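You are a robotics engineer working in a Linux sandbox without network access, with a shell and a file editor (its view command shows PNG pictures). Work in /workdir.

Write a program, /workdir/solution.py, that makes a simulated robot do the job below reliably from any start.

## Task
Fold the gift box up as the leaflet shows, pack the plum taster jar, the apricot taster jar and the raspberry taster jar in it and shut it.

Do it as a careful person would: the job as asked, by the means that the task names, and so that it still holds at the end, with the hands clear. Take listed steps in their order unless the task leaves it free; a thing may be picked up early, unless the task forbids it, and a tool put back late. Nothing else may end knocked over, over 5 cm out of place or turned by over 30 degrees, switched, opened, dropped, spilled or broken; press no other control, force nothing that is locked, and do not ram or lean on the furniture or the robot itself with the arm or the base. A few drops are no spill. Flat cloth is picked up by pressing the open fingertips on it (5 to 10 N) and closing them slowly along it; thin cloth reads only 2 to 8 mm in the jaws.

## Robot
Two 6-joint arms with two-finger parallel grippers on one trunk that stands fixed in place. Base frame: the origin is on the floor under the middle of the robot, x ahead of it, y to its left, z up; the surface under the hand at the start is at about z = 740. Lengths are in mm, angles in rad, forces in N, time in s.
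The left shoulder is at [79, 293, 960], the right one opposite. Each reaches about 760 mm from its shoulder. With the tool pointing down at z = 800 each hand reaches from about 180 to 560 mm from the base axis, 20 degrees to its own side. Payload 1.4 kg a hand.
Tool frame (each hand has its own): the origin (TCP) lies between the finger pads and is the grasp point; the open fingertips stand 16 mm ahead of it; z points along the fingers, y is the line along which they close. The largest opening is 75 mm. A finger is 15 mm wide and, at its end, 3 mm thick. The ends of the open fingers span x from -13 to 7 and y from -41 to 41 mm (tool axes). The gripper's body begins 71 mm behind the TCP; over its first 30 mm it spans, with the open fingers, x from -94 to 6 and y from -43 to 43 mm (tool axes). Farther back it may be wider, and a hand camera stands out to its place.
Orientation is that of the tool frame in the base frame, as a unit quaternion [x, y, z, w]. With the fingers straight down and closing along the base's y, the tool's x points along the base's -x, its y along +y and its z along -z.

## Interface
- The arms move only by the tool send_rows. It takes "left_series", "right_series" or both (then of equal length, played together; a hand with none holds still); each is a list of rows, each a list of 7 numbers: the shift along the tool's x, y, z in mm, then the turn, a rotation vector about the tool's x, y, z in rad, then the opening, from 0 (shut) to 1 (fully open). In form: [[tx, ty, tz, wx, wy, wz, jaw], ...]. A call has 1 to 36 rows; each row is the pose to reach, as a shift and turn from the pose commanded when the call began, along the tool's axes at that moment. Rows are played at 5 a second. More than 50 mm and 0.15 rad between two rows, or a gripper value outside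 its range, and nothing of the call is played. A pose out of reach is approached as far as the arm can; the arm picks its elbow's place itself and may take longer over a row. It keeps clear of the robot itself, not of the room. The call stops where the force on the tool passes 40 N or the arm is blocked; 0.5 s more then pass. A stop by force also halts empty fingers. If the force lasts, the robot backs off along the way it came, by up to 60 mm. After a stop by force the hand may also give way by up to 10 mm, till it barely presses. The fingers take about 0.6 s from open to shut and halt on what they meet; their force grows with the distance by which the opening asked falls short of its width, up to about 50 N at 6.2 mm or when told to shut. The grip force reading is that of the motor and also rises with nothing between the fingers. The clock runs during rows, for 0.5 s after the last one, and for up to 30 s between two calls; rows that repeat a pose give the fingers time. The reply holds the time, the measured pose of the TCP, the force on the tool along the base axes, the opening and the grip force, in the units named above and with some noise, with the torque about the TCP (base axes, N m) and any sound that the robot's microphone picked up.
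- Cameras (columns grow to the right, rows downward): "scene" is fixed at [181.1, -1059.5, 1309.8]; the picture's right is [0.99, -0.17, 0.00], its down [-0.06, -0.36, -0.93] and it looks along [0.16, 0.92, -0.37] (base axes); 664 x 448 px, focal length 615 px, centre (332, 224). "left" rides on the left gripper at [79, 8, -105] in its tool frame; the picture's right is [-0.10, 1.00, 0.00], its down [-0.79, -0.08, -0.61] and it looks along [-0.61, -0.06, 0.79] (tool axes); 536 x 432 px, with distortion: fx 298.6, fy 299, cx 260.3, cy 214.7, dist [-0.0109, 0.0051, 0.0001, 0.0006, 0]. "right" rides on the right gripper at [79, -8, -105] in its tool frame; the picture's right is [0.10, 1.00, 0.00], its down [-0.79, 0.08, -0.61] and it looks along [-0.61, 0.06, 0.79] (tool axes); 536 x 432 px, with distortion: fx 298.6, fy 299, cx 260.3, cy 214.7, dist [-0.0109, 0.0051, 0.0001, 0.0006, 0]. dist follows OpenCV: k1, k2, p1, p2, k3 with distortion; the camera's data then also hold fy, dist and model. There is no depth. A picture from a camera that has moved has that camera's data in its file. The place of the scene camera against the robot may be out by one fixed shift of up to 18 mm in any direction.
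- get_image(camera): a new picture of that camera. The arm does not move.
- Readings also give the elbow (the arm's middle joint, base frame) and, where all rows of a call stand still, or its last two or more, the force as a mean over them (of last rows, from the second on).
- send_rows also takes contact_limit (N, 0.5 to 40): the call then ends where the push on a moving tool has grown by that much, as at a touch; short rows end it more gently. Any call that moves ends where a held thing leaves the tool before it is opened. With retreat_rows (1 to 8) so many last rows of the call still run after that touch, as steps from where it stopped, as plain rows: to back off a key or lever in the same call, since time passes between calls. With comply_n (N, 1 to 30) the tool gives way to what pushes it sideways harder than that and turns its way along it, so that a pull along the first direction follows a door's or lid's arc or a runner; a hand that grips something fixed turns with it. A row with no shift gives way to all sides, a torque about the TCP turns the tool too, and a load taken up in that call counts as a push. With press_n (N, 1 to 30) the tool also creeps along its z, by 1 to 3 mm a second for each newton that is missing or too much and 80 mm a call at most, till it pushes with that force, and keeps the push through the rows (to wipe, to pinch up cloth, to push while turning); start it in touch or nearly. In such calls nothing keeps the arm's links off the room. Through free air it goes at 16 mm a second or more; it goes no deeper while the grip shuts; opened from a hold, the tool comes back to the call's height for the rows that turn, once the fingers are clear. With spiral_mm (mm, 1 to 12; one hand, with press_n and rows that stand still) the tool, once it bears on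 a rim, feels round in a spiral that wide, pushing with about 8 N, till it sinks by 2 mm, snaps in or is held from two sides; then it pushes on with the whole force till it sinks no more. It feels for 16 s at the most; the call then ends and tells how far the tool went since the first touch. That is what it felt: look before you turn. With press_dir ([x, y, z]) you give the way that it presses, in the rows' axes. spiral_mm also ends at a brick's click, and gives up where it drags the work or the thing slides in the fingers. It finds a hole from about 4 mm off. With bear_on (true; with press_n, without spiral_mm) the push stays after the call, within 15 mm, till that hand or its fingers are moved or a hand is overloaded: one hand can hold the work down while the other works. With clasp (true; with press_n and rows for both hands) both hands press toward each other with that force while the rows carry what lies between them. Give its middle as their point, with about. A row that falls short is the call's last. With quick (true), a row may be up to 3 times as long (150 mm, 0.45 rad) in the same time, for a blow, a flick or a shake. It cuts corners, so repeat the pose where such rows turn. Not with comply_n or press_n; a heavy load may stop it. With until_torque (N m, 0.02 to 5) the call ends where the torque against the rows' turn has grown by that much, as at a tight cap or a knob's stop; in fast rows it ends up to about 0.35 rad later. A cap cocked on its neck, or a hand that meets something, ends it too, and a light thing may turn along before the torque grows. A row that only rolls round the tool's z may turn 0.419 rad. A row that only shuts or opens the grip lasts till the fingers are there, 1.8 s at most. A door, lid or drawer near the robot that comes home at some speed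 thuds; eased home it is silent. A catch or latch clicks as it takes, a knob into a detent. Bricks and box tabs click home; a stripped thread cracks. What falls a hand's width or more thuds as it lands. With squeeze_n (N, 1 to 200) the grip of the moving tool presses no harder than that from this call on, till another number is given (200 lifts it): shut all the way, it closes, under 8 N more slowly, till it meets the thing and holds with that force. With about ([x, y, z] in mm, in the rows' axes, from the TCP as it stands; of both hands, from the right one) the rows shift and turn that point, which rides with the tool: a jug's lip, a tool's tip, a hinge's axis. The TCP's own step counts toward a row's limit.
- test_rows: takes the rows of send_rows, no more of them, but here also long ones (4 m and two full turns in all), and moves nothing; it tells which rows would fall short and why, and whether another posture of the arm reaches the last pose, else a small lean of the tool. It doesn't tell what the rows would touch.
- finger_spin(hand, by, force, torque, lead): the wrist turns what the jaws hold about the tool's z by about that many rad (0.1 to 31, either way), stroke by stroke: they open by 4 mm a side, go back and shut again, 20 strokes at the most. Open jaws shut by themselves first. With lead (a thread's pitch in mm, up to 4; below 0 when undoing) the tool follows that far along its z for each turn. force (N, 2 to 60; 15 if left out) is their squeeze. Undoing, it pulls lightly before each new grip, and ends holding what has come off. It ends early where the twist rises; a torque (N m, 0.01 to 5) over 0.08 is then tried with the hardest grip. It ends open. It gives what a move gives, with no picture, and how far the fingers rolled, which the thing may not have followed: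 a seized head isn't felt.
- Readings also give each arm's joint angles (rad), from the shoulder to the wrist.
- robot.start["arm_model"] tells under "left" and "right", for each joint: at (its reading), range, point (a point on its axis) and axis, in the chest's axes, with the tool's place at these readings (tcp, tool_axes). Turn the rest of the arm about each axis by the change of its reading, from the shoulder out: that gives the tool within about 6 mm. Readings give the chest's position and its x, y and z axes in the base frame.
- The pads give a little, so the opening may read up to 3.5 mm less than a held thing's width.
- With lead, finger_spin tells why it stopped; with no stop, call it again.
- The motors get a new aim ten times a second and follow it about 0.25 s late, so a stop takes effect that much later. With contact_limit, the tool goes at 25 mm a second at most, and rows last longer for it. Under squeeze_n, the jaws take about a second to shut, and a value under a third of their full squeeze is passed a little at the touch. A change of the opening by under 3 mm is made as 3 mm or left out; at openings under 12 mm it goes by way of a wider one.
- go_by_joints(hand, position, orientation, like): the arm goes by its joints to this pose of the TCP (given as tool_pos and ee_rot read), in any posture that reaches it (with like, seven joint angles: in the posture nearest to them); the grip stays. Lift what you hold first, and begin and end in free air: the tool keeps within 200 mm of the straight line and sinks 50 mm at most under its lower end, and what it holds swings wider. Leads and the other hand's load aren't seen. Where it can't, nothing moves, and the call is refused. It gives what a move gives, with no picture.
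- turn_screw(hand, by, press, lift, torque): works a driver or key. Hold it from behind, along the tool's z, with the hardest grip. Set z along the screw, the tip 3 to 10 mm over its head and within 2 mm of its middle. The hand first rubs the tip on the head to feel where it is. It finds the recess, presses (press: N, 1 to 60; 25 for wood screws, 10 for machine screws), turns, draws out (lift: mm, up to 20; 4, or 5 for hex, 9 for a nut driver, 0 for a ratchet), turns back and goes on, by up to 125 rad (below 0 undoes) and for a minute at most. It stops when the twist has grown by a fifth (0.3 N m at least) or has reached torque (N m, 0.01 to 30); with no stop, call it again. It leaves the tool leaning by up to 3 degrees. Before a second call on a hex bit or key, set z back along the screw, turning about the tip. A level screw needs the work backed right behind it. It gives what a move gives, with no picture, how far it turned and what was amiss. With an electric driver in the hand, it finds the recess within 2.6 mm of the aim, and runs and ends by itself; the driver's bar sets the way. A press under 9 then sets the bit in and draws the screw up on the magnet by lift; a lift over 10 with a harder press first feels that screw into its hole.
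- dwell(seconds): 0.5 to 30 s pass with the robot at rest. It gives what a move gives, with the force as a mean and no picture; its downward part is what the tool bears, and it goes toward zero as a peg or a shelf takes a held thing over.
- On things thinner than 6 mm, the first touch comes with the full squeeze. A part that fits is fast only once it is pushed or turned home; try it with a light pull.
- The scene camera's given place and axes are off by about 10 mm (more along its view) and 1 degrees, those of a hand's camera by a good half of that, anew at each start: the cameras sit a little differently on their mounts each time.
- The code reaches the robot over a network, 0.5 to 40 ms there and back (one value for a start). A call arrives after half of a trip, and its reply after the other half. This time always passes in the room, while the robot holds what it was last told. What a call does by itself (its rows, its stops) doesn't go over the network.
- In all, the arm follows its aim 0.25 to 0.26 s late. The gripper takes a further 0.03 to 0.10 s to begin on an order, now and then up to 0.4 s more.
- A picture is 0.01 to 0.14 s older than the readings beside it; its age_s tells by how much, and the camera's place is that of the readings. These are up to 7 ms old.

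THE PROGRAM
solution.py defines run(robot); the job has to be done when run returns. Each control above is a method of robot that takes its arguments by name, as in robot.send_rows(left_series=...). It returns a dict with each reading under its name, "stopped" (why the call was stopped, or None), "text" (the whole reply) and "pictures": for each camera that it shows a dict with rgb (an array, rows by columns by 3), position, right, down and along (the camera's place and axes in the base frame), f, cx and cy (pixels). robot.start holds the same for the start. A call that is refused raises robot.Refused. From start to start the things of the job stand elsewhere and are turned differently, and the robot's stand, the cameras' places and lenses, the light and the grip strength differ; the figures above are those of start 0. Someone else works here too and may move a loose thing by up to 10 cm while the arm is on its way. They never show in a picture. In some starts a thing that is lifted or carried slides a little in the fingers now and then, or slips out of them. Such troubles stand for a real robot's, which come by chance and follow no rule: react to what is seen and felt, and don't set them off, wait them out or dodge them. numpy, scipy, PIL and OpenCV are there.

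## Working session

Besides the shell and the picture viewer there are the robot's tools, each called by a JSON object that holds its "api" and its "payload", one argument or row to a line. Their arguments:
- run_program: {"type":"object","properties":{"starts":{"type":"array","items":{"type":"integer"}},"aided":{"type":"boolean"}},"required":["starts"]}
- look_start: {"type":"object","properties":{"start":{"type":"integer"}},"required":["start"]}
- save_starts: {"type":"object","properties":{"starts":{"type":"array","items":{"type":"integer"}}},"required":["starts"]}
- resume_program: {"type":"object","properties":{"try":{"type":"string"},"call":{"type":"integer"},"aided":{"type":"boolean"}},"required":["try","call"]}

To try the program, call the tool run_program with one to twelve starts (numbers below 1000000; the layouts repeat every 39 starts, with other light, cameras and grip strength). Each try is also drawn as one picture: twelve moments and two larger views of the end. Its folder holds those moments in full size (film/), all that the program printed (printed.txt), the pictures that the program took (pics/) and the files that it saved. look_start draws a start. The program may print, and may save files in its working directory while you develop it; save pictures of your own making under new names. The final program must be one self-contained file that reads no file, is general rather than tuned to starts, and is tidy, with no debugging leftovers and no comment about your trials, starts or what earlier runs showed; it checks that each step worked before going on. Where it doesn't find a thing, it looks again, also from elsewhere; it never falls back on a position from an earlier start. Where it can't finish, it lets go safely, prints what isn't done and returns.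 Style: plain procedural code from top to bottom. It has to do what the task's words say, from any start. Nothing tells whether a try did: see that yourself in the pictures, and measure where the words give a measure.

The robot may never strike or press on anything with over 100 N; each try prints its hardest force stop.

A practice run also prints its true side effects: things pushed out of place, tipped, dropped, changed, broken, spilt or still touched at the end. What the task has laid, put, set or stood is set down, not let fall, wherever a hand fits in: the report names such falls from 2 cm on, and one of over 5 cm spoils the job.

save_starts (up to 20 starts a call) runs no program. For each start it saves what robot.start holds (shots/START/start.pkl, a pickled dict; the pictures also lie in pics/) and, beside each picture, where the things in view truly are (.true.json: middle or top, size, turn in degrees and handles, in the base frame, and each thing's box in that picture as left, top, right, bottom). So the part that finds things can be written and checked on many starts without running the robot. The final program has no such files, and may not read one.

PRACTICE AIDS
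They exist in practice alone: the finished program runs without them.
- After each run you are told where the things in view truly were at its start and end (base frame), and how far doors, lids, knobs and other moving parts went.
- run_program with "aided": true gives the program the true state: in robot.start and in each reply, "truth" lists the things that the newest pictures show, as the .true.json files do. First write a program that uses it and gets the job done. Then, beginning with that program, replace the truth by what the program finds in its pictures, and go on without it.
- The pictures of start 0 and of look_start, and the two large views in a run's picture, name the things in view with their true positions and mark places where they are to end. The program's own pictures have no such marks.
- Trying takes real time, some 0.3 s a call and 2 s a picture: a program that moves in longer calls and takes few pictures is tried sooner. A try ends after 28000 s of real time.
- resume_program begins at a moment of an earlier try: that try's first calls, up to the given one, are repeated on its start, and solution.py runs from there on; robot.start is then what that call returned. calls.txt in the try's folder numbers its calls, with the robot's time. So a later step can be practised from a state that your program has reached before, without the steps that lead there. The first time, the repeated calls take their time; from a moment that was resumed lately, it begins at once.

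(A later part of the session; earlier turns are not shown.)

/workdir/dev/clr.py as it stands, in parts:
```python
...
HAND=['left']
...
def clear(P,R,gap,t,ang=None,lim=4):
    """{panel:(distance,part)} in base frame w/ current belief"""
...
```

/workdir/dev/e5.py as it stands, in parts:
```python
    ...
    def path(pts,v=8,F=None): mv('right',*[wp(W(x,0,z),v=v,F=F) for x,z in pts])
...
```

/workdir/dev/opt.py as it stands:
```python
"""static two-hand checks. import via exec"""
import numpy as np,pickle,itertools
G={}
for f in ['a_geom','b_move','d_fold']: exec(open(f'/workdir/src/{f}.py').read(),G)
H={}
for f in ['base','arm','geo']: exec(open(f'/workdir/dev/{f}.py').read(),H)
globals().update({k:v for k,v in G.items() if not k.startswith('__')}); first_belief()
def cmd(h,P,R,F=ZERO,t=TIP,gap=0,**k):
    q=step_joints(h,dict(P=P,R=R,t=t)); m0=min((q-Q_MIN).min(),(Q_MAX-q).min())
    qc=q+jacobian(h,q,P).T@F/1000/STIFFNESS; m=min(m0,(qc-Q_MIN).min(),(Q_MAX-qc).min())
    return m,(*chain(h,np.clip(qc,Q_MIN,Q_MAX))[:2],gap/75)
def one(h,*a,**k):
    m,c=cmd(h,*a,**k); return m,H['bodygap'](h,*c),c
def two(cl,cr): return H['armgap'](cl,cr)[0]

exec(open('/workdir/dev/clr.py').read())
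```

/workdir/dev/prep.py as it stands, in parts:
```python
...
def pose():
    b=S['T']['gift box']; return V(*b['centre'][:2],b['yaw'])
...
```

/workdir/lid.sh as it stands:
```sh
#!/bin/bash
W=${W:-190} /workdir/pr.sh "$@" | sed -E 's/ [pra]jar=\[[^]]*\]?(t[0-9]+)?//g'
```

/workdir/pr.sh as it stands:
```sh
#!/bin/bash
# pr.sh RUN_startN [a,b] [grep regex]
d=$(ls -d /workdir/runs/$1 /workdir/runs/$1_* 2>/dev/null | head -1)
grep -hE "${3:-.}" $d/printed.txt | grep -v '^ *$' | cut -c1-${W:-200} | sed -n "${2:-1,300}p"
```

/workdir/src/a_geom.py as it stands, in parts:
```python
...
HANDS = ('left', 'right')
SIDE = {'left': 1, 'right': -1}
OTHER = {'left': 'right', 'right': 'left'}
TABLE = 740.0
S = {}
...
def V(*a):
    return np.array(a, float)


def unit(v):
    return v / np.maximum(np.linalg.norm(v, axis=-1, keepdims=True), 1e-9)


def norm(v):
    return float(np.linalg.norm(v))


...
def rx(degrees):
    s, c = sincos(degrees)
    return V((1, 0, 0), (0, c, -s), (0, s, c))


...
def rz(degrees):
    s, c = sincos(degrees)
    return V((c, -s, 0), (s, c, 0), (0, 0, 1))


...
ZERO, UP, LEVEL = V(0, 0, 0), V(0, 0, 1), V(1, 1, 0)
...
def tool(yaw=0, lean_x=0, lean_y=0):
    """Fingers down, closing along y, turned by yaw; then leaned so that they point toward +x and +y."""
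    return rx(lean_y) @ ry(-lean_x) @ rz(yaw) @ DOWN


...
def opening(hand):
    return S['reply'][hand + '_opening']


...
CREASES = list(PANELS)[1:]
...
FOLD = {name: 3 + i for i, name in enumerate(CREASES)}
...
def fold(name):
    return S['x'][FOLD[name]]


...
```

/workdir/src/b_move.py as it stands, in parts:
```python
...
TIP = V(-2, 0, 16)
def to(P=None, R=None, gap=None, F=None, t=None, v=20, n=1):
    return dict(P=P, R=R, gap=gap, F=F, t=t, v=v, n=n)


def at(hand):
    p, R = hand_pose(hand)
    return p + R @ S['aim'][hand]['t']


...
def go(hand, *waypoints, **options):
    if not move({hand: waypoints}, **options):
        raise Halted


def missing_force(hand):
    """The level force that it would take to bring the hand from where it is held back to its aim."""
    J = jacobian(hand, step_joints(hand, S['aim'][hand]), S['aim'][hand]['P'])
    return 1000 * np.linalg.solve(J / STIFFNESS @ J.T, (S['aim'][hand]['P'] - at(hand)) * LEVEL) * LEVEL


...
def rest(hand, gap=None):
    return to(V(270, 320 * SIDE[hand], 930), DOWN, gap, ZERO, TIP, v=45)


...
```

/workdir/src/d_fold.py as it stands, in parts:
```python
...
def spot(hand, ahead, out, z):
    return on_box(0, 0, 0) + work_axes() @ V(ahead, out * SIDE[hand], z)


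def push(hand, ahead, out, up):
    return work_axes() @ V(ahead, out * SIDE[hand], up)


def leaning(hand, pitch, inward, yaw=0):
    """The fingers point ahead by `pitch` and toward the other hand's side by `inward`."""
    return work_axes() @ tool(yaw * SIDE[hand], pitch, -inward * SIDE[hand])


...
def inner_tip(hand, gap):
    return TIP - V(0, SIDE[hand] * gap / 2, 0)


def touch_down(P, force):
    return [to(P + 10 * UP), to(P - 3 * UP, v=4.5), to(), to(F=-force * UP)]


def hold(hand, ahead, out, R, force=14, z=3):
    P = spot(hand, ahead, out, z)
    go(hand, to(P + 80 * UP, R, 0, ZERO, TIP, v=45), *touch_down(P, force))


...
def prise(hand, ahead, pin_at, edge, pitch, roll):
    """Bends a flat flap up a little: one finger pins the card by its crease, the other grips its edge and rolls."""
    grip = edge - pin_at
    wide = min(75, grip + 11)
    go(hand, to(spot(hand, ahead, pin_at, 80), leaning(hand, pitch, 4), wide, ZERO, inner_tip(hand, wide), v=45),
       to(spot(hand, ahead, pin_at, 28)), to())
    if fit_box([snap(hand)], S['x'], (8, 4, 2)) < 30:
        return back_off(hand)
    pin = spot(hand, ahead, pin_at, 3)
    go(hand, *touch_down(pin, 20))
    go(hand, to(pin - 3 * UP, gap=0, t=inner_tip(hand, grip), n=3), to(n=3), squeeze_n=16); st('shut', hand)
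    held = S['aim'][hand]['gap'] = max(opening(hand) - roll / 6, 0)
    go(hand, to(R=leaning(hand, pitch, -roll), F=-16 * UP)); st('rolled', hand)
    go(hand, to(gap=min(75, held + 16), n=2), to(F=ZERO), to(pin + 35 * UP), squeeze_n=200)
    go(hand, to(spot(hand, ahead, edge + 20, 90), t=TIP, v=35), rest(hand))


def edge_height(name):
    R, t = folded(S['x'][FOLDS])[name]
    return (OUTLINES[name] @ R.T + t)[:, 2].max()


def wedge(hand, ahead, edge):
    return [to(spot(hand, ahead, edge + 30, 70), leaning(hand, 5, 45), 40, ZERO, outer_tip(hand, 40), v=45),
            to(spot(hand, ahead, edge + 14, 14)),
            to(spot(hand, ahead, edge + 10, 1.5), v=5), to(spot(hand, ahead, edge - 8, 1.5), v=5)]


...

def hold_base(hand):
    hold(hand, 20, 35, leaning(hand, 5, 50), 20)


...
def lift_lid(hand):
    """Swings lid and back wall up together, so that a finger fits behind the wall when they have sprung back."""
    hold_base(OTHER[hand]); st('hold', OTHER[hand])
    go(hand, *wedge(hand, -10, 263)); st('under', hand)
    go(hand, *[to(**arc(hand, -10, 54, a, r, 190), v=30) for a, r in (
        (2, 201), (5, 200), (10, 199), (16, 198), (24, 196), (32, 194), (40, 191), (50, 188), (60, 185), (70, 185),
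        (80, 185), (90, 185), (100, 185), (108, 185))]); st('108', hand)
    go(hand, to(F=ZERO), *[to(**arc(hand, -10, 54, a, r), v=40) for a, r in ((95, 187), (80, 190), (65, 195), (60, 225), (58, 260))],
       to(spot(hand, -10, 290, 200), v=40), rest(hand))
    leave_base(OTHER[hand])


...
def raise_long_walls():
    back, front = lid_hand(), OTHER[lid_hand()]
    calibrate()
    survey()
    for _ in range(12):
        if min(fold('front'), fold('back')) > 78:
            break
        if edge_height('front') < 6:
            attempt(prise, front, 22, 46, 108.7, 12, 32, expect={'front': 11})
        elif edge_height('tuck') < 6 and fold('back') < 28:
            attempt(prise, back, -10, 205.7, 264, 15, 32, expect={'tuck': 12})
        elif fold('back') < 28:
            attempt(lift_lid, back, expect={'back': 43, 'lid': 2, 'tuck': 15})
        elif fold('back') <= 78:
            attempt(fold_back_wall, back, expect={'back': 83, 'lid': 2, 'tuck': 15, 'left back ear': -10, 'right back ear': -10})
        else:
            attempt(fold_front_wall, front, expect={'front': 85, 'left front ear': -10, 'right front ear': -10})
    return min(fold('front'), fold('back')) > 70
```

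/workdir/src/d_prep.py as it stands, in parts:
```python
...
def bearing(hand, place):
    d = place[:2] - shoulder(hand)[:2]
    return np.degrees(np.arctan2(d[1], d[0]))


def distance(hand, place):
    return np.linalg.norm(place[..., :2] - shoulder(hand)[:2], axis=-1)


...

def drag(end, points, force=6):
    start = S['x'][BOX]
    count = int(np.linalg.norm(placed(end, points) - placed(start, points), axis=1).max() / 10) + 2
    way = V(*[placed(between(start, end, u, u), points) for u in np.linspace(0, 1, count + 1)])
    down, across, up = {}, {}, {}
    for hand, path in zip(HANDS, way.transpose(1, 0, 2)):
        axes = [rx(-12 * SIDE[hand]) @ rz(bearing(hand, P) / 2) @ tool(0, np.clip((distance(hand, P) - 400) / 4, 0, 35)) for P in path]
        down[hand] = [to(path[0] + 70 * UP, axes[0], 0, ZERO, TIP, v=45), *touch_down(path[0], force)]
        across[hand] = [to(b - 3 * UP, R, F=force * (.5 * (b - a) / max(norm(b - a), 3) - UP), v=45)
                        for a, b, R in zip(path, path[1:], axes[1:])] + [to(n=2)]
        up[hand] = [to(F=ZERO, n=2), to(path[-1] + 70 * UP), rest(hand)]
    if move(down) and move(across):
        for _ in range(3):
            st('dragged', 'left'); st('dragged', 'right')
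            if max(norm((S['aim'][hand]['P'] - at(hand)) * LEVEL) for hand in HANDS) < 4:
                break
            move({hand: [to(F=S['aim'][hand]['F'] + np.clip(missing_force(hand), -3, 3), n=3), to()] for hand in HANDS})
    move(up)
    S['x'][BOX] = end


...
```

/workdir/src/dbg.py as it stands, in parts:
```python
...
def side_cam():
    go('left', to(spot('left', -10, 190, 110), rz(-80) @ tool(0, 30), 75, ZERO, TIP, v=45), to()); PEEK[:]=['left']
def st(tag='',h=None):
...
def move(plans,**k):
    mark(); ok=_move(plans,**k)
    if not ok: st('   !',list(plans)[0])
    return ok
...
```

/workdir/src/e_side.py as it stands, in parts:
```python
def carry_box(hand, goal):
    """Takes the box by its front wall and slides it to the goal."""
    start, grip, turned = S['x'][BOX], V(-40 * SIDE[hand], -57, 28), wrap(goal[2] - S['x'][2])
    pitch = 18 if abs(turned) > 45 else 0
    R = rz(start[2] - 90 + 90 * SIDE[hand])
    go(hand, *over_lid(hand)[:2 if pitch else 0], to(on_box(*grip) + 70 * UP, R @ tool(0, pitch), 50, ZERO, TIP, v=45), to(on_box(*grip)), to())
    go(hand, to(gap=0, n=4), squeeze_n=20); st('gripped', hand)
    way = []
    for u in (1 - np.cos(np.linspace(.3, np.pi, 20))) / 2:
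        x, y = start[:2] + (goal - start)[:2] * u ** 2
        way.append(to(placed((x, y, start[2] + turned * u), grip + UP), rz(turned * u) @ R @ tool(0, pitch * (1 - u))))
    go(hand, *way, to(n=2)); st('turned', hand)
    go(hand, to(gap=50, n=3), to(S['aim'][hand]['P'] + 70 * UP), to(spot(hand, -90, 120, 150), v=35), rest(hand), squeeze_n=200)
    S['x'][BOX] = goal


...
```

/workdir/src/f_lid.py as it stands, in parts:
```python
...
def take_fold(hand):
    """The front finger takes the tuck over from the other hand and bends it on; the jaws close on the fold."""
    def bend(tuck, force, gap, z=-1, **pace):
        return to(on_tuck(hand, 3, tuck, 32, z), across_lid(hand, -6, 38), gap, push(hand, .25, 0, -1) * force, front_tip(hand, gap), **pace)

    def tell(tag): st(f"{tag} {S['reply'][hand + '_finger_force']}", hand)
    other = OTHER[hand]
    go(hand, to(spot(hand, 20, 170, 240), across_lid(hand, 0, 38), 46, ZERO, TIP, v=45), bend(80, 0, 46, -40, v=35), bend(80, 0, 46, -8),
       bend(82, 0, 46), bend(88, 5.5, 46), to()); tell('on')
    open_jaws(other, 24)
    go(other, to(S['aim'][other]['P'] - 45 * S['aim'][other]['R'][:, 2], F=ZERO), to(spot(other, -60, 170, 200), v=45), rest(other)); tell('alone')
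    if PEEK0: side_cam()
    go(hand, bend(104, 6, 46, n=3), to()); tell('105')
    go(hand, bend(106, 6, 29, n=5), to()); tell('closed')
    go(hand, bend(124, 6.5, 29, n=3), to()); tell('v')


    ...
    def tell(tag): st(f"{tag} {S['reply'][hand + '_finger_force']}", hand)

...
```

```bash
cd /workdir; ./lid.sh 067_start4; cat src/x12.py; ./lid.sh 060_start0 | cut -c1-130 | head -30
```

```text
#366 === shut_box t=728 real=2 box=[439 -27 -88] front=90 back=89 tuck=13 lfe=90 lbe=90 lw=90 lo=90 lt=94 li=86 rfe=89 rbe=90 rw=90 ro=90 rt=93 ri=87 rjar
#366 > shut_lid r
#368 pinch l tip[-42 54 180] err[-4 0 -4] op2 box=[440 -26 -89] tuck=16
#369 folded l tip[-40 35 164] err[-2 -1 0] op2 box=[442 -29 -88] lid=2 tuck=82
#370 on 1.0 r tip[38 23 170] err[0 1 6] op46
#372 alone 0.8 r tip[39 24 164] err[1 2 0] op46 box=[443 -29 -88] lid=4 tuck=91
#375 105 1.2 r tip[40 24 154] err[2 2 -1] op46 tuck=109
#377 closed 0.9 r tip[40 24 145] err[2 1 -9] op29 lid=6 tuck=126
#379 v 0.7 r tip[42 25 136] err[4 -1 -9] op29 lid=4 tuck=137
#381 12 14 r71 m180 2.9 r tip[40 37 125] err[2 -1 -9] op28 box=[441 -29 -89] back=91 lid=12 tuck=140
#383 26 24 r71 m149 3.0 r tip[40 25 121] err[2 6 -6] op29 lid=23
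#385 36 34 r73 m147 2.9 r tip[40 13 117] err[2 6 -3] op28 box=[439 -30 -89] lid=32
#387 46 43 r74 m148 2.5 r tip[41 3 111] err[3 6 -1] op28 box=[438 -30 -90] lid=41
#389 55 52 r75 m157 3.2 r tip[40 -5 103] err[2 6 1] op28 lid=50
#391 64 60 r76 m167 3.2 r tip[40 -12 94] err[2 5 2] op29 box=[438 -31 -90] lid=58
#393 72 68 r76 m178 3.8 r tip[40 -17 84] err[2 5 4] op29 lid=67
#395 opened 0.4 r tip[40 -10 79] err[2 5 1] op55 box=[437 -31 -90] lid=71 tuck=102
#397 shut r tip[41 -17 55] err[3 3 -2] op55 lid=91 tuck=88
#402 seen 974 de[0.5 4.1 -0.5] lid-7 |
The box is folded, packed and shut.
#403 end real=98
def tf(tag,h): st(f"{tag} F{np.round(S['reply'][h+'_wrist_force']).astype(int)} g{S['reply'][h+'_finger_force']} a={tang(NAME[0]):.1f}",h)
NAME=['']
def trial(hand, name, ahead, pin_at, edge, pitch, n0, n1, sq, lean):
    NAME[0]=name; print('--',name,n0,n1,sq,lean)
    grip = edge - pin_at
    wide = min(75, grip + 11)
    go(hand, to(spot(hand, ahead, pin_at, 80), leaning(hand, pitch, lean), wide, ZERO, inner_tip(hand, wide), v=45), to(spot(hand, ahead, pin_at, 28)), to())
    fit_box([snap(hand)], S['x'], (8, 4, 2))
    pin = spot(hand, ahead, pin_at, 3)
    go(hand, *touch_down(pin, n0), to(n=2)); tf('down',hand)
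    go(hand, to(pin - 3 * UP, gap=0, t=inner_tip(hand, grip), n=3), to(n=3), squeeze_n=sq if n0==n1 else 9); tf('shut', hand)
    if n1!=n0: go(hand, to(F=-n1*UP), to(n=3), squeeze_n=sq); tf('more', hand)
    go(hand, to(R=leaning(hand, pitch, -6), n=5), to(n=2)); tf('rolled', hand)
    go(hand, to(gap=75, n=2), to(F=ZERO), to(pin + 35 * UP), squeeze_n=200)
def job(robot):
    wake4(robot)
    for hand,name,geo in (('left','front',(22, 46, 108.7, 12)),('right','tuck',(-10, 205.7, 264, 15))):
        for p in ((20,20,16,4),(8,16,16,4),(8,14,20,5),(14,14,22,5)):
            try: trial(hand,name,*geo,*p)
            except Halted: tf('halt',hand); move({hand:[to(at(hand)+40*UP,gap=75)]},squeeze_n=200)
        move({hand:[to(at(hand)+60*UP),rest(hand)]})
-- front 20 20 16 4
#114 down F[0 -3 26] g0.1 a=0.0 l tip[-16 -48 -3] err[6 -2 -3] op74 box=[391 52 179]
#115 shut F[0 0 23] g13.7 a=0.2 l tip[-16 -50 -2] err[6 -4 -2] op64 box=[391 55 180]
#116 rolled F[0 2 24] g13.1 a=9.0 l tip[-17 -48 -1] err[5 -2 -1] op63 front=9
#117 ! l tip[-20 -47 2] err[0 0 0] op49 box=[391 50 179] front=0 STOP row 1 (left hand): the force on the tool passed its limit at
#117 halt F[1 -3 2] g0.0 a=0.3 l tip[-20 -47 2] err[0 0 0] op49 STOP row 1 (left hand): the force on the tool passed its limit at 
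-- front 8 16 16 4
#121 down F[0 -2 13] g0.1 a=0.3 l tip[-17 -51 1] err[5 -5 1] op74 box=[391 48 179]
#122 shut F[1 0 14] g8.3 a=0.2 l tip[-17 -53 1] err[5 -7 1] op55 box=[391 52 179]
#123 more F[1 1 21] g14.1 a=0.2 l tip[-16 -54 -1] err[6 -8 -1] op53
#124 rolled F[1 2 21] g12.5 a=9.1 l tip[-16 -53 -1] err[6 -7 -1] op53 front=9
-- front 8 14 20 5
#128 down F[-1 0 15] g0.1 a=0.0 l tip[-16 -51 1] err[6 -5 1] op75 box=[391 47 179] front=0
#129 shut F[0 0 14] g4.8 a=0.1 l tip[-15 -54 1] err[7 -8 1] op53 box=[392 52 179]
#130 more F[-2 2 20] g17.6 a=0.2 l tip[-15 -57 -1] err[7 -11 -1] op48
#131 rolled F[-1 4 19] g17.3 a=9.6 l tip[-15 -55 0] err[7 -9 0] op48 front=10
#132 ! l tip[-17 -57 1] err[0 0 0] op38 box=[392 48 178] front=0 STOP row 1 (left hand): the force on the tool passed its limit at
#132 halt F[-1 0 1] g0.0 a=0.0 l tip[-17 -57 1] err[0 0 0] op38 STOP row 1 (left hand): the force on the tool passed its limit at 
-- front 14 14 22 5
#136 down F[1 -3 21] g0.0 a=0.1 l tip[-18 -49 0] err[4 -3 0] op74 box=[391 43 178]
#137 shut F[2 1 20] g14.7 a=0.1 l tip[-18 -56 0] err[4 -10 0] op50 box=[391 48 178]
#138 rolled F[0 4 18] g18.6 a=9.5 l tip[-18 -56 0] err[4 -10 0] op48 front=10
-- tuck 20 20 16 4
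#143 down F[-1 4 27] g0.1 a=0.0 r tip[18 208 -2] err[8 3 -2] op68 box=[391 40 178] front=0
#144 ! r tip[11 210 4] err[0 0 0] op65 box=[391 39 178] STOP row 2 (right hand): the force on the tool passed its limit at 40 N (t
#144 halt F[1 0 2] g0.0 a=0.2 r tip[11 210 4] err[0 0 0] op65 STOP row 2 (right hand): the force on the tool passed its limit at 4
-- tuck 8 16 16 4
#148 down F[-2 2 20] g0.0 a=0.3 r tip[18 211 2] err[8 5 2] op69 box=[391 46 177]
#149 shut F[-1 -1 19] g5.3 a=0.3 r tip[18 213 2] err[8 8 2] op53 box=[391 41 177]
#150 more F[0 -1 26] g13.1 a=0.3 r tip[20 215 0] err[10 9 0] op52 box=[391 40 177]
```

```bash
cd /workdir; cat > /tmp/s5.py <<'E'
exec(open('/workdir/dev/opt.py').read())
hand='left'; HAND[0]=hand
for x0 in (340,355,375,400):
  for gx in (-40,-20,0):
   for pitch in (18,8,0):
    start=V(x0,-60,0); goal=V(412,-15,-90); turned=-90
    S['x'][:3]=start
    for n in CREASES: S['x'][FOLD[n]]=85 if n in('front','back') else 15 if n=='tuck' else 0
    grip=V(gx*SIDE[hand],-57,28); R=rz(start[2]-90+90*SIDE[hand])
    def placed(pose,p): return V(pose[0],pose[1],TABLE)+p@rz(pose[2]).T
    ms=[];bs=[];T=set()
    for u in (0,.1,.25,.5,.75,1):
        x,y=start[:2]+(goal-start)[:2]*u**2; S['x'][:3]=x,y,turned*u
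        P=placed((x,y,turned*u),grip); RR=rz(turned*u)@R@tool(0,pitch*(1-u))
        m,b,c=one(hand,P,RR,gap=3); ms.append(m); bs.append(b)
        o=clear(P,RR,3,TIP,lim=6); o.pop('front',0); T|=set(o)
    print(x0,gx,pitch,'m%.2f'%min(ms),'b',np.round(bs).astype(int),T)
E
python3 /tmp/s5.py; W=170 ./pr.sh 059_start22 | tail -12
```

```text
340 -40 18 m0.69 b [  3   0   7  46  90 126] set()
340 -40 8 m0.55 b [ 24  21  25  56  91 126] set()
340 -40 0 m0.36 b [ 46  41  41  64  92 126] set()
340 -20 18 m0.65 b [ 23  20  25  60  98 126] set()
340 -20 8 m0.45 b [ 43  39  42  69  99 126] set()
340 -20 0 m0.21 b [ 64  58  57  77 100 126] set()
340 0 18 m0.58 b [ 43  40  44  74 105 126] set()
340 0 8 m0.33 b [ 62  58  59  83 107 126] set()
340 0 0 m-0.02 b [ 80  76  74  91 108 126] set()
355 -40 18 m0.69 b [ 18  15  21  57  97 126] set()
355 -40 8 m0.48 b [ 38  34  37  66  98 126] set()
355 -40 0 m0.25 b [ 59  54  53  75  99 126] set()
355 -20 18 m0.61 b [ 38  35  39  71 104 126] set()
355 -20 8 m0.36 b [ 57  53  55  80 105 126] set()
355 -20 0 m0.05 b [ 78  72  70  88 107 126] set()
355 0 18 m0.51 b [ 58  55  58  85 112 126] set()
355 0 8 m0.21 b [ 77  72  73  94 113 126] set()
355 0 0 m-0.31 b [ 68  63  75 102 114 126] set()
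375 -40 18 m0.61 b [ 38  35  40  72 105 126] set()
375 -40 8 m0.36 b [ 57  53  55  81 107 126] set()
375 -40 0 m0.05 b [ 78  72  70  89 108 126] set()
375 -20 18 m0.51 b [ 58  55  58  86 113 126] set()
375 -20 8 m0.21 b [ 77  72  73  95 114 126] set()
375 -20 0 m-0.31 b [ 68  65  88 102 115 126] set()
375 0 18 m0.40 b [ 78  74  77 100 121 126] set()
375 0 8 m-0.02 b [ 95  92  91 109 122 126] set()
375 0 0 m-0.31 b [ 79  74  75 116 123 126] set()
400 -40 18 m0.49 b [ 63  60  63  91 116 126] set()
400 -40 8 m0.17 b [ 82  77  78  99 118 126] set()
400 -40 0 m-0.31 b [ 71  69  93 107 119 126] set()
400 -20 18 m0.37 b [ 83  79  82 105 124 126] set()
400 -20 8 m-0.11 b [ 91  97  96 113 125 126] set()
400 -20 0 m-0.31 b [ 82  78  81 121 126 126] set()
400 0 18 m0.23 b [103  99 100 119 132 126] set()
400 0 8 m-0.31 b [ 87  85  89 127 133 126] set()
400 0 0 m-0.31 b [ 91  87  88 109 134 126] set()
#167 HALT SHORT left row 19 (row 19: the arm would meet the robot's body; short by 7.0 mm and 0.0 rad
#176 seen 613 de[2.6 -1.9 -0 ] |
#177 > carry_box l 
#178 ! l tip[-43 -55 35] err[0 0 0] op50 SHORT left row 19 (row 19: the arm would meet the robot's body; short by 13.0 mm and 0.0 ra
#178 HALT SHORT left row 19 (row 19: the arm would meet the robot's body; short by 13.0 mm and 0.0 ra
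#187 seen 606 de[2.6 -1.8 -0 ] |
#188 > carry_box l 
#189 ! l tip[-44 -55 35] err[0 0 0] op50 SHORT left row 19 (row 19: the arm would meet the robot's body; short by 14.0 mm and 0.0 ra
#189 HALT SHORT left row 19 (row 19: the arm would meet the robot's body; short by 14.0 mm and 0.0 ra
#198 seen 612 de[2.6 -1.7 -0 ] |
Not done: turning the box, folding the ears in, rolling the side walls over, packing the jars, folding the lid's wings, shutting the lid
#199 end real=549
```

```bash
cd /workdir; python3 - <<'E'
def sub(p,*pairs):
    s=open(p).read()
    for a,b in pairs:
        assert s.count(a)==1,(p,a,s.count(a)); s=s.replace(a,b)
    open(p,'w').write(s)
sub('src/d_prep.py',
("def drag(end, points, force=6):","def drag(end, points, force=9):"),
("""        axes = [rx(-12 * SIDE[hand]) @ rz(bearing(hand, P) / 2) @ tool(0, np.clip((distance(hand, P) - 400) / 4, 0, 35)) for P in path]
""","""        pitches = np.interp(path[:, 0], (280, 340), (0, 10)) + np.clip((distance(hand, path) - 440) / 4, 0, 25)
        axes = [rx(-8 * SIDE[hand]) @ rz(bearing(hand, P) / 2) @ tool(0, pitch) for P, pitch in zip(path, pitches)]
"""),
("F=force * (.5 * (b - a)","F=force * (.42 * (b - a)"),
("""            if max(norm((S['aim'][hand]['P'] - at(hand)) * LEVEL) for hand in HANDS) < 4:
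                break
            move({hand: [to(F=S['aim'][hand]['F'] + np.clip(missing_force(hand), -3, 3), n=3), to()] for hand in HANDS})
""","""            lagging = [hand for hand in HANDS if (S['aim'][hand]['P'] - at(hand)) @ unit(S['aim'][hand]['F'] * LEVEL) > 5]
            if not lagging:
                break
            move({hand: [to(F=S['aim'][hand]['F'] + np.clip(.6 * missing_force(hand), -2, 2), n=3), to()] for hand in lagging})
"""))
sub('src/d_fold.py',
("return [to(P + 10 * UP), to(P - 3 * UP, v=4.5), to(), to(F=-force * UP)]","return [to(P + 15 * UP), to(P - 3 * UP, v=4.5), to(), to(F=-force * UP)]"),
("""    go(hand, *touch_down(pin, 20))
    go(hand, to(pin - 3 * UP, gap=0, t=inner_tip(hand, grip), n=3), to(n=3), squeeze_n=16); st('shut', hand)
    held = S['aim'][hand]['gap'] = max(opening(hand) - roll / 6, 0)
    go(hand, to(R=leaning(hand, pitch, -roll), F=-16 * UP)); st('rolled', hand)
    go(hand, to(gap=min(75, held + 16), n=2), to(F=ZERO), to(pin + 35 * UP), squeeze_n=200)
    go(hand, to(spot(hand, ahead, edge + 20, 90), t=TIP, v=35), rest(hand))
""","""    go(hand, *touch_down(pin, 10), to(pin - 3 * UP, gap=grip - 3, t=inner_tip(hand, grip), n=3), to(n=2), squeeze_n=20); st('shut', hand)
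    held = opening(hand)
    go(hand, to(gap=held - 4, F=push(hand, 0, -2, -18)), to(n=2), to(R=leaning(hand, pitch, -6), gap=held - 7, n=5),
       to(R=leaning(hand, pitch, -roll), gap=held - 11, n=(roll - 6) / 4), squeeze_n=15); st('rolled', hand)
    S['aim'][hand]['gap'] = min(75, opening(hand) + 12)
    go(hand, to(F=ZERO), to(pin + 35 * UP), to(spot(hand, ahead, edge + 20, 90), t=TIP, v=35), rest(hand), squeeze_n=200)
"""),
("""def hold_base(hand):
    hold(hand, 20, 35, leaning(hand, 5, 50), 20)
""","""def hold_base(hand, force):
    hold(hand, 20, 35, leaning(hand, 18, 50), force)
"""),
("""    hold_base(OTHER[hand]); st('hold', OTHER[hand])
    go(hand, *wedge(hand, -10, 263))""","""    hold_base(OTHER[hand], 12); st('hold', OTHER[hand])
    go(hand, *wedge(hand, -10, 263))"""),
("""    hold_base(OTHER[hand]); st('hold', OTHER[hand])
    go(hand, to(spot(hand, -10, 270""","""    hold_base(OTHER[hand], 17); st('hold', OTHER[hand])
    go(hand, to(spot(hand, -10, 270"""),
("    for _ in range(12):\n        if min(fold('front')","    for _ in range(18):\n        if min(fold('front')"),
("if edge_height('front') < 6:","if edge_height('front') < 8.5:"),
("elif edge_height('tuck') < 6 and","elif edge_height('tuck') < 8 and"))
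sub('src/e_side.py',
("pitch = 18 if abs(turned) > 45 else 0","pitch = np.interp(start[0], (340, 400), (3, 18)) if abs(turned) > 45 else 0"))
sub('src/f_lid.py',
("""    go(hand, bend(104, 6, 46, n=3), to()); tell('105')
    go(hand, bend(106, 6, 29, n=5), to()); tell('closed')
    go(hand, bend(124, 6.5, 29, n=3), to()); tell('v')
""","""    go(hand, bend(104, 5.5, 46, n=3), bend(106, 5.5, 29, n=5), to()); tell('closed')
    force = np.clip(6 + .5 * (at(hand) - S['aim'][hand]['P'])[2], 3, 9)
    go(hand, bend(122, force, 29, n=3), to()); tell('v')
"""),
("""    if PEEK0: side_cam()
""",""))
E
./mk2 dbg; cat dry3.py | head -70; cat sm.py
```

```text
"""dry run of the whole job with perfect perception. args: START [-c] [-B x y]"""
import sys,re
src=open('/workdir/dry2.py').read()
src=src.replace("if len(sys.argv)>4:","if 0:")
head,tail=src.split("G['S']['dry']=1")
exec(head)
S=G['S']; V=G['V']; S['dry']=1
import pickle
s_=[x for x in pickle.load(open('/tmp/shots.pkl','rb')) if x[0]==s][0]
JARS=[V(*p,740) for p in s_[3].values()]
def find_everything():
    S.update({k:s_[1][k] for k in('near','far','room','free')}); S['free']=S['free']|(G['ROOM'][...,0]>S['near']); b=T['gift box']; S['x'][:3]=*b['centre'][:2],b['yaw']
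    for h in G['HANDS']: G['swing'](h,G['rest'](h)['P'],G['DOWN'])
    for n in range(3): G['pictures_of_table'](n); G['pictures_from']({h:G['viewpoint'](h,n) for h in G['HANDS']})
    return True
def find_box(v,e):
    for n,a in e.items(): S['x'][G['FOLD'][n]]=a
    if '-B' in sys.argv and abs(S['x'][2]+90)<1 and G['fold']('back')>70:
        i=sys.argv.index('-B'); S['x'][:2]=float(sys.argv[i+1]),float(sys.argv[i+2]); G['off_by']=lambda g:0
    return 999
G['STEPS'][0]=(find_everything,'')
_sd=G['set_down']; cur=[None]
def set_down(P):
    JARS.pop(cur[0])
    if abs(P[1])>300: JARS.append(V(*P[:2],740)); print('  park',P[:2],end='')
    return _sd(P)
def near(v,p): cur[0]=int(np.argmin([np.linalg.norm(p-j) for j in JARS])); return p
def roll(h,_r=G['roll_side']): _r(h); return True
G.update(find_box=find_box,snap=lambda c:None,fit_box=lambda *a:999,calibrate_by=lambda v:999,find_jars=lambda v:list(JARS),find_jar_near=near,set_down=set_down,roll_side=roll)
G['holding']=lambda h:True
if '-A' in sys.argv:
    i=sys.argv.index('-A')
    def pa(): S['x'][:3]=float(sys.argv[i+1]),float(sys.argv[i+2]),float(sys.argv[i+3]); return True
    G['STEPS'][1:3]=[(pa,'')]; G['pa']=pa; del G['STEPS'][4:]
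if '-s' in sys.argv: del G['STEPS'][3:]
os.chdir('/tmp'); r=Rb(); G['run'](r); print('time',round(r.t),'calls',G['N'][0])
"""sm.py RUN [-v]: short per-start summary"""
import sys,glob,re
for d in sorted(glob.glob(f'/workdir/runs/{sys.argv[1]}_*')+glob.glob(f'/workdir/runs/{sys.argv[1]}'),key=lambda d:int(d.split('start')[-1])):
    L=[l.rstrip() for l in open(d+'/printed.txt') if l.strip()]; out=[]; state={}; odd=[]; last=''
    for l in L:
        for k,v in re.findall(r'(\w+)=(\[[^\]]*\](?:t\d+)?|-?[\d.]+)',l): state[k]=v
        m=re.match(r'#(\d+) (.*)',l)
        if not m: odd.append(l[:150]); continue
        n,t=m.groups()
        if t[:3]=='===': out.append(f"|{t.split()[1][:9]}#{n}")
        elif t[:1]=='>': out.append(''.join(w[:1]+''.join(p[0] for p in w.split('_')[1:]) for w in re.sub(r' \w+=.*| STOP.*| SHORT.*| SOUND.*','',t[2:]).split()))
        elif t[:6]=='picked': out.append('P'+t[7]+('' if re.search(r'op4\d',t) else '!'))
        elif t[:4]=='HALT': out.append('HALT')
        if t.strip()[:1]=='!': odd.append(f"#{n} "+re.sub(r'.*(STOP|SHORT)',r'\1',t)[:110])
        elif 'GROSS' in t and '-v' in sys.argv: odd.append(f"#{n} "+t.split('|')[0][:100])
        if 'SOUND' in t and 'click' not in t and t.split('SOUND')[1]!=last: odd.append(f"#{n} SOUND"+t.split('SOUND')[1][:60]); last=t.split('SOUND')[1]
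    print('==',d.split('/')[-1],' '.join(out))
    for o in odd[:8]+odd[8:][-2:]: print('    ',o)
    print('     end',' '.join(f"{k}={v}" for k,v in state.items() if k in('t','real','box','front','back','lid','tuck','lo','ro','lw','rw','pjar','ajar','rjar') or k=='tilt' and v!='0'))
```

```bash
cd /workdir; ls /tmp/shots.pkl || cp dev/shots.pkl /tmp/; for s in 2 3 5 11 22; do echo "== $s"; timeout 500 python3 dry3.py $s 2>&1 | grep -v '^===\|^ *$\|^goal\|^drag' | cut -c1-170 | tail -8 & done; wait
```

```text
/tmp/shots.pkl
== 2
== 3
== 5
== 11
== 22
   !! [('swing', 372)] {'right lim': 0.08}  array([ 0.5,  0.2,  1.4,  1.5,  0. , -0.5])
  park [ 475. -420.]  park [490. 420.]  park [380. 445.]=== place_blank
   !! [('raise_long_walls', 1154), ('fold_front_wall', 1129)] {'gap': -1.96} (12, 21)
The box is folded, packed and shut.
time 696 calls 245
  park [380. 445.]  park [ 395. -420.]  park [490. 420.]=== place_blank
   !! [('raise_long_walls', 1154), ('fold_front_wall', 1129)] {'gap': -1.96} (12, 21)
The box is folded, packed and shut.
time 692 calls 245
  park [ 390. -420.]  park [405. 420.]  park [525. 420.]=== place_blank
   !! [('raise_long_walls', 1154), ('fold_front_wall', 1129)] {'gap': 12.91} (20, 12)
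The box is folded, packed and shut.
time 695 calls 245
  park [370. 465.]  park [ 390. -420.]  park [475. 420.]=== place_blank
   !! [('raise_long_walls', 1154), ('fold_front_wall', 1129)] {'gap': 12.59} (20, 12)
The box is folded, packed and shut.
time 693 calls 243
  park [390. 420.]  park [500. 420.]=== place_blank
   !! [('raise_long_walls', 1154), ('fold_front_wall', 1129)] {'gap': -1.62} (12, 21)
The box is folded, packed and shut.
time 694 calls 241
```

```bash
cd /workdir
./mk2 dbg
```

```text
(no output)
```

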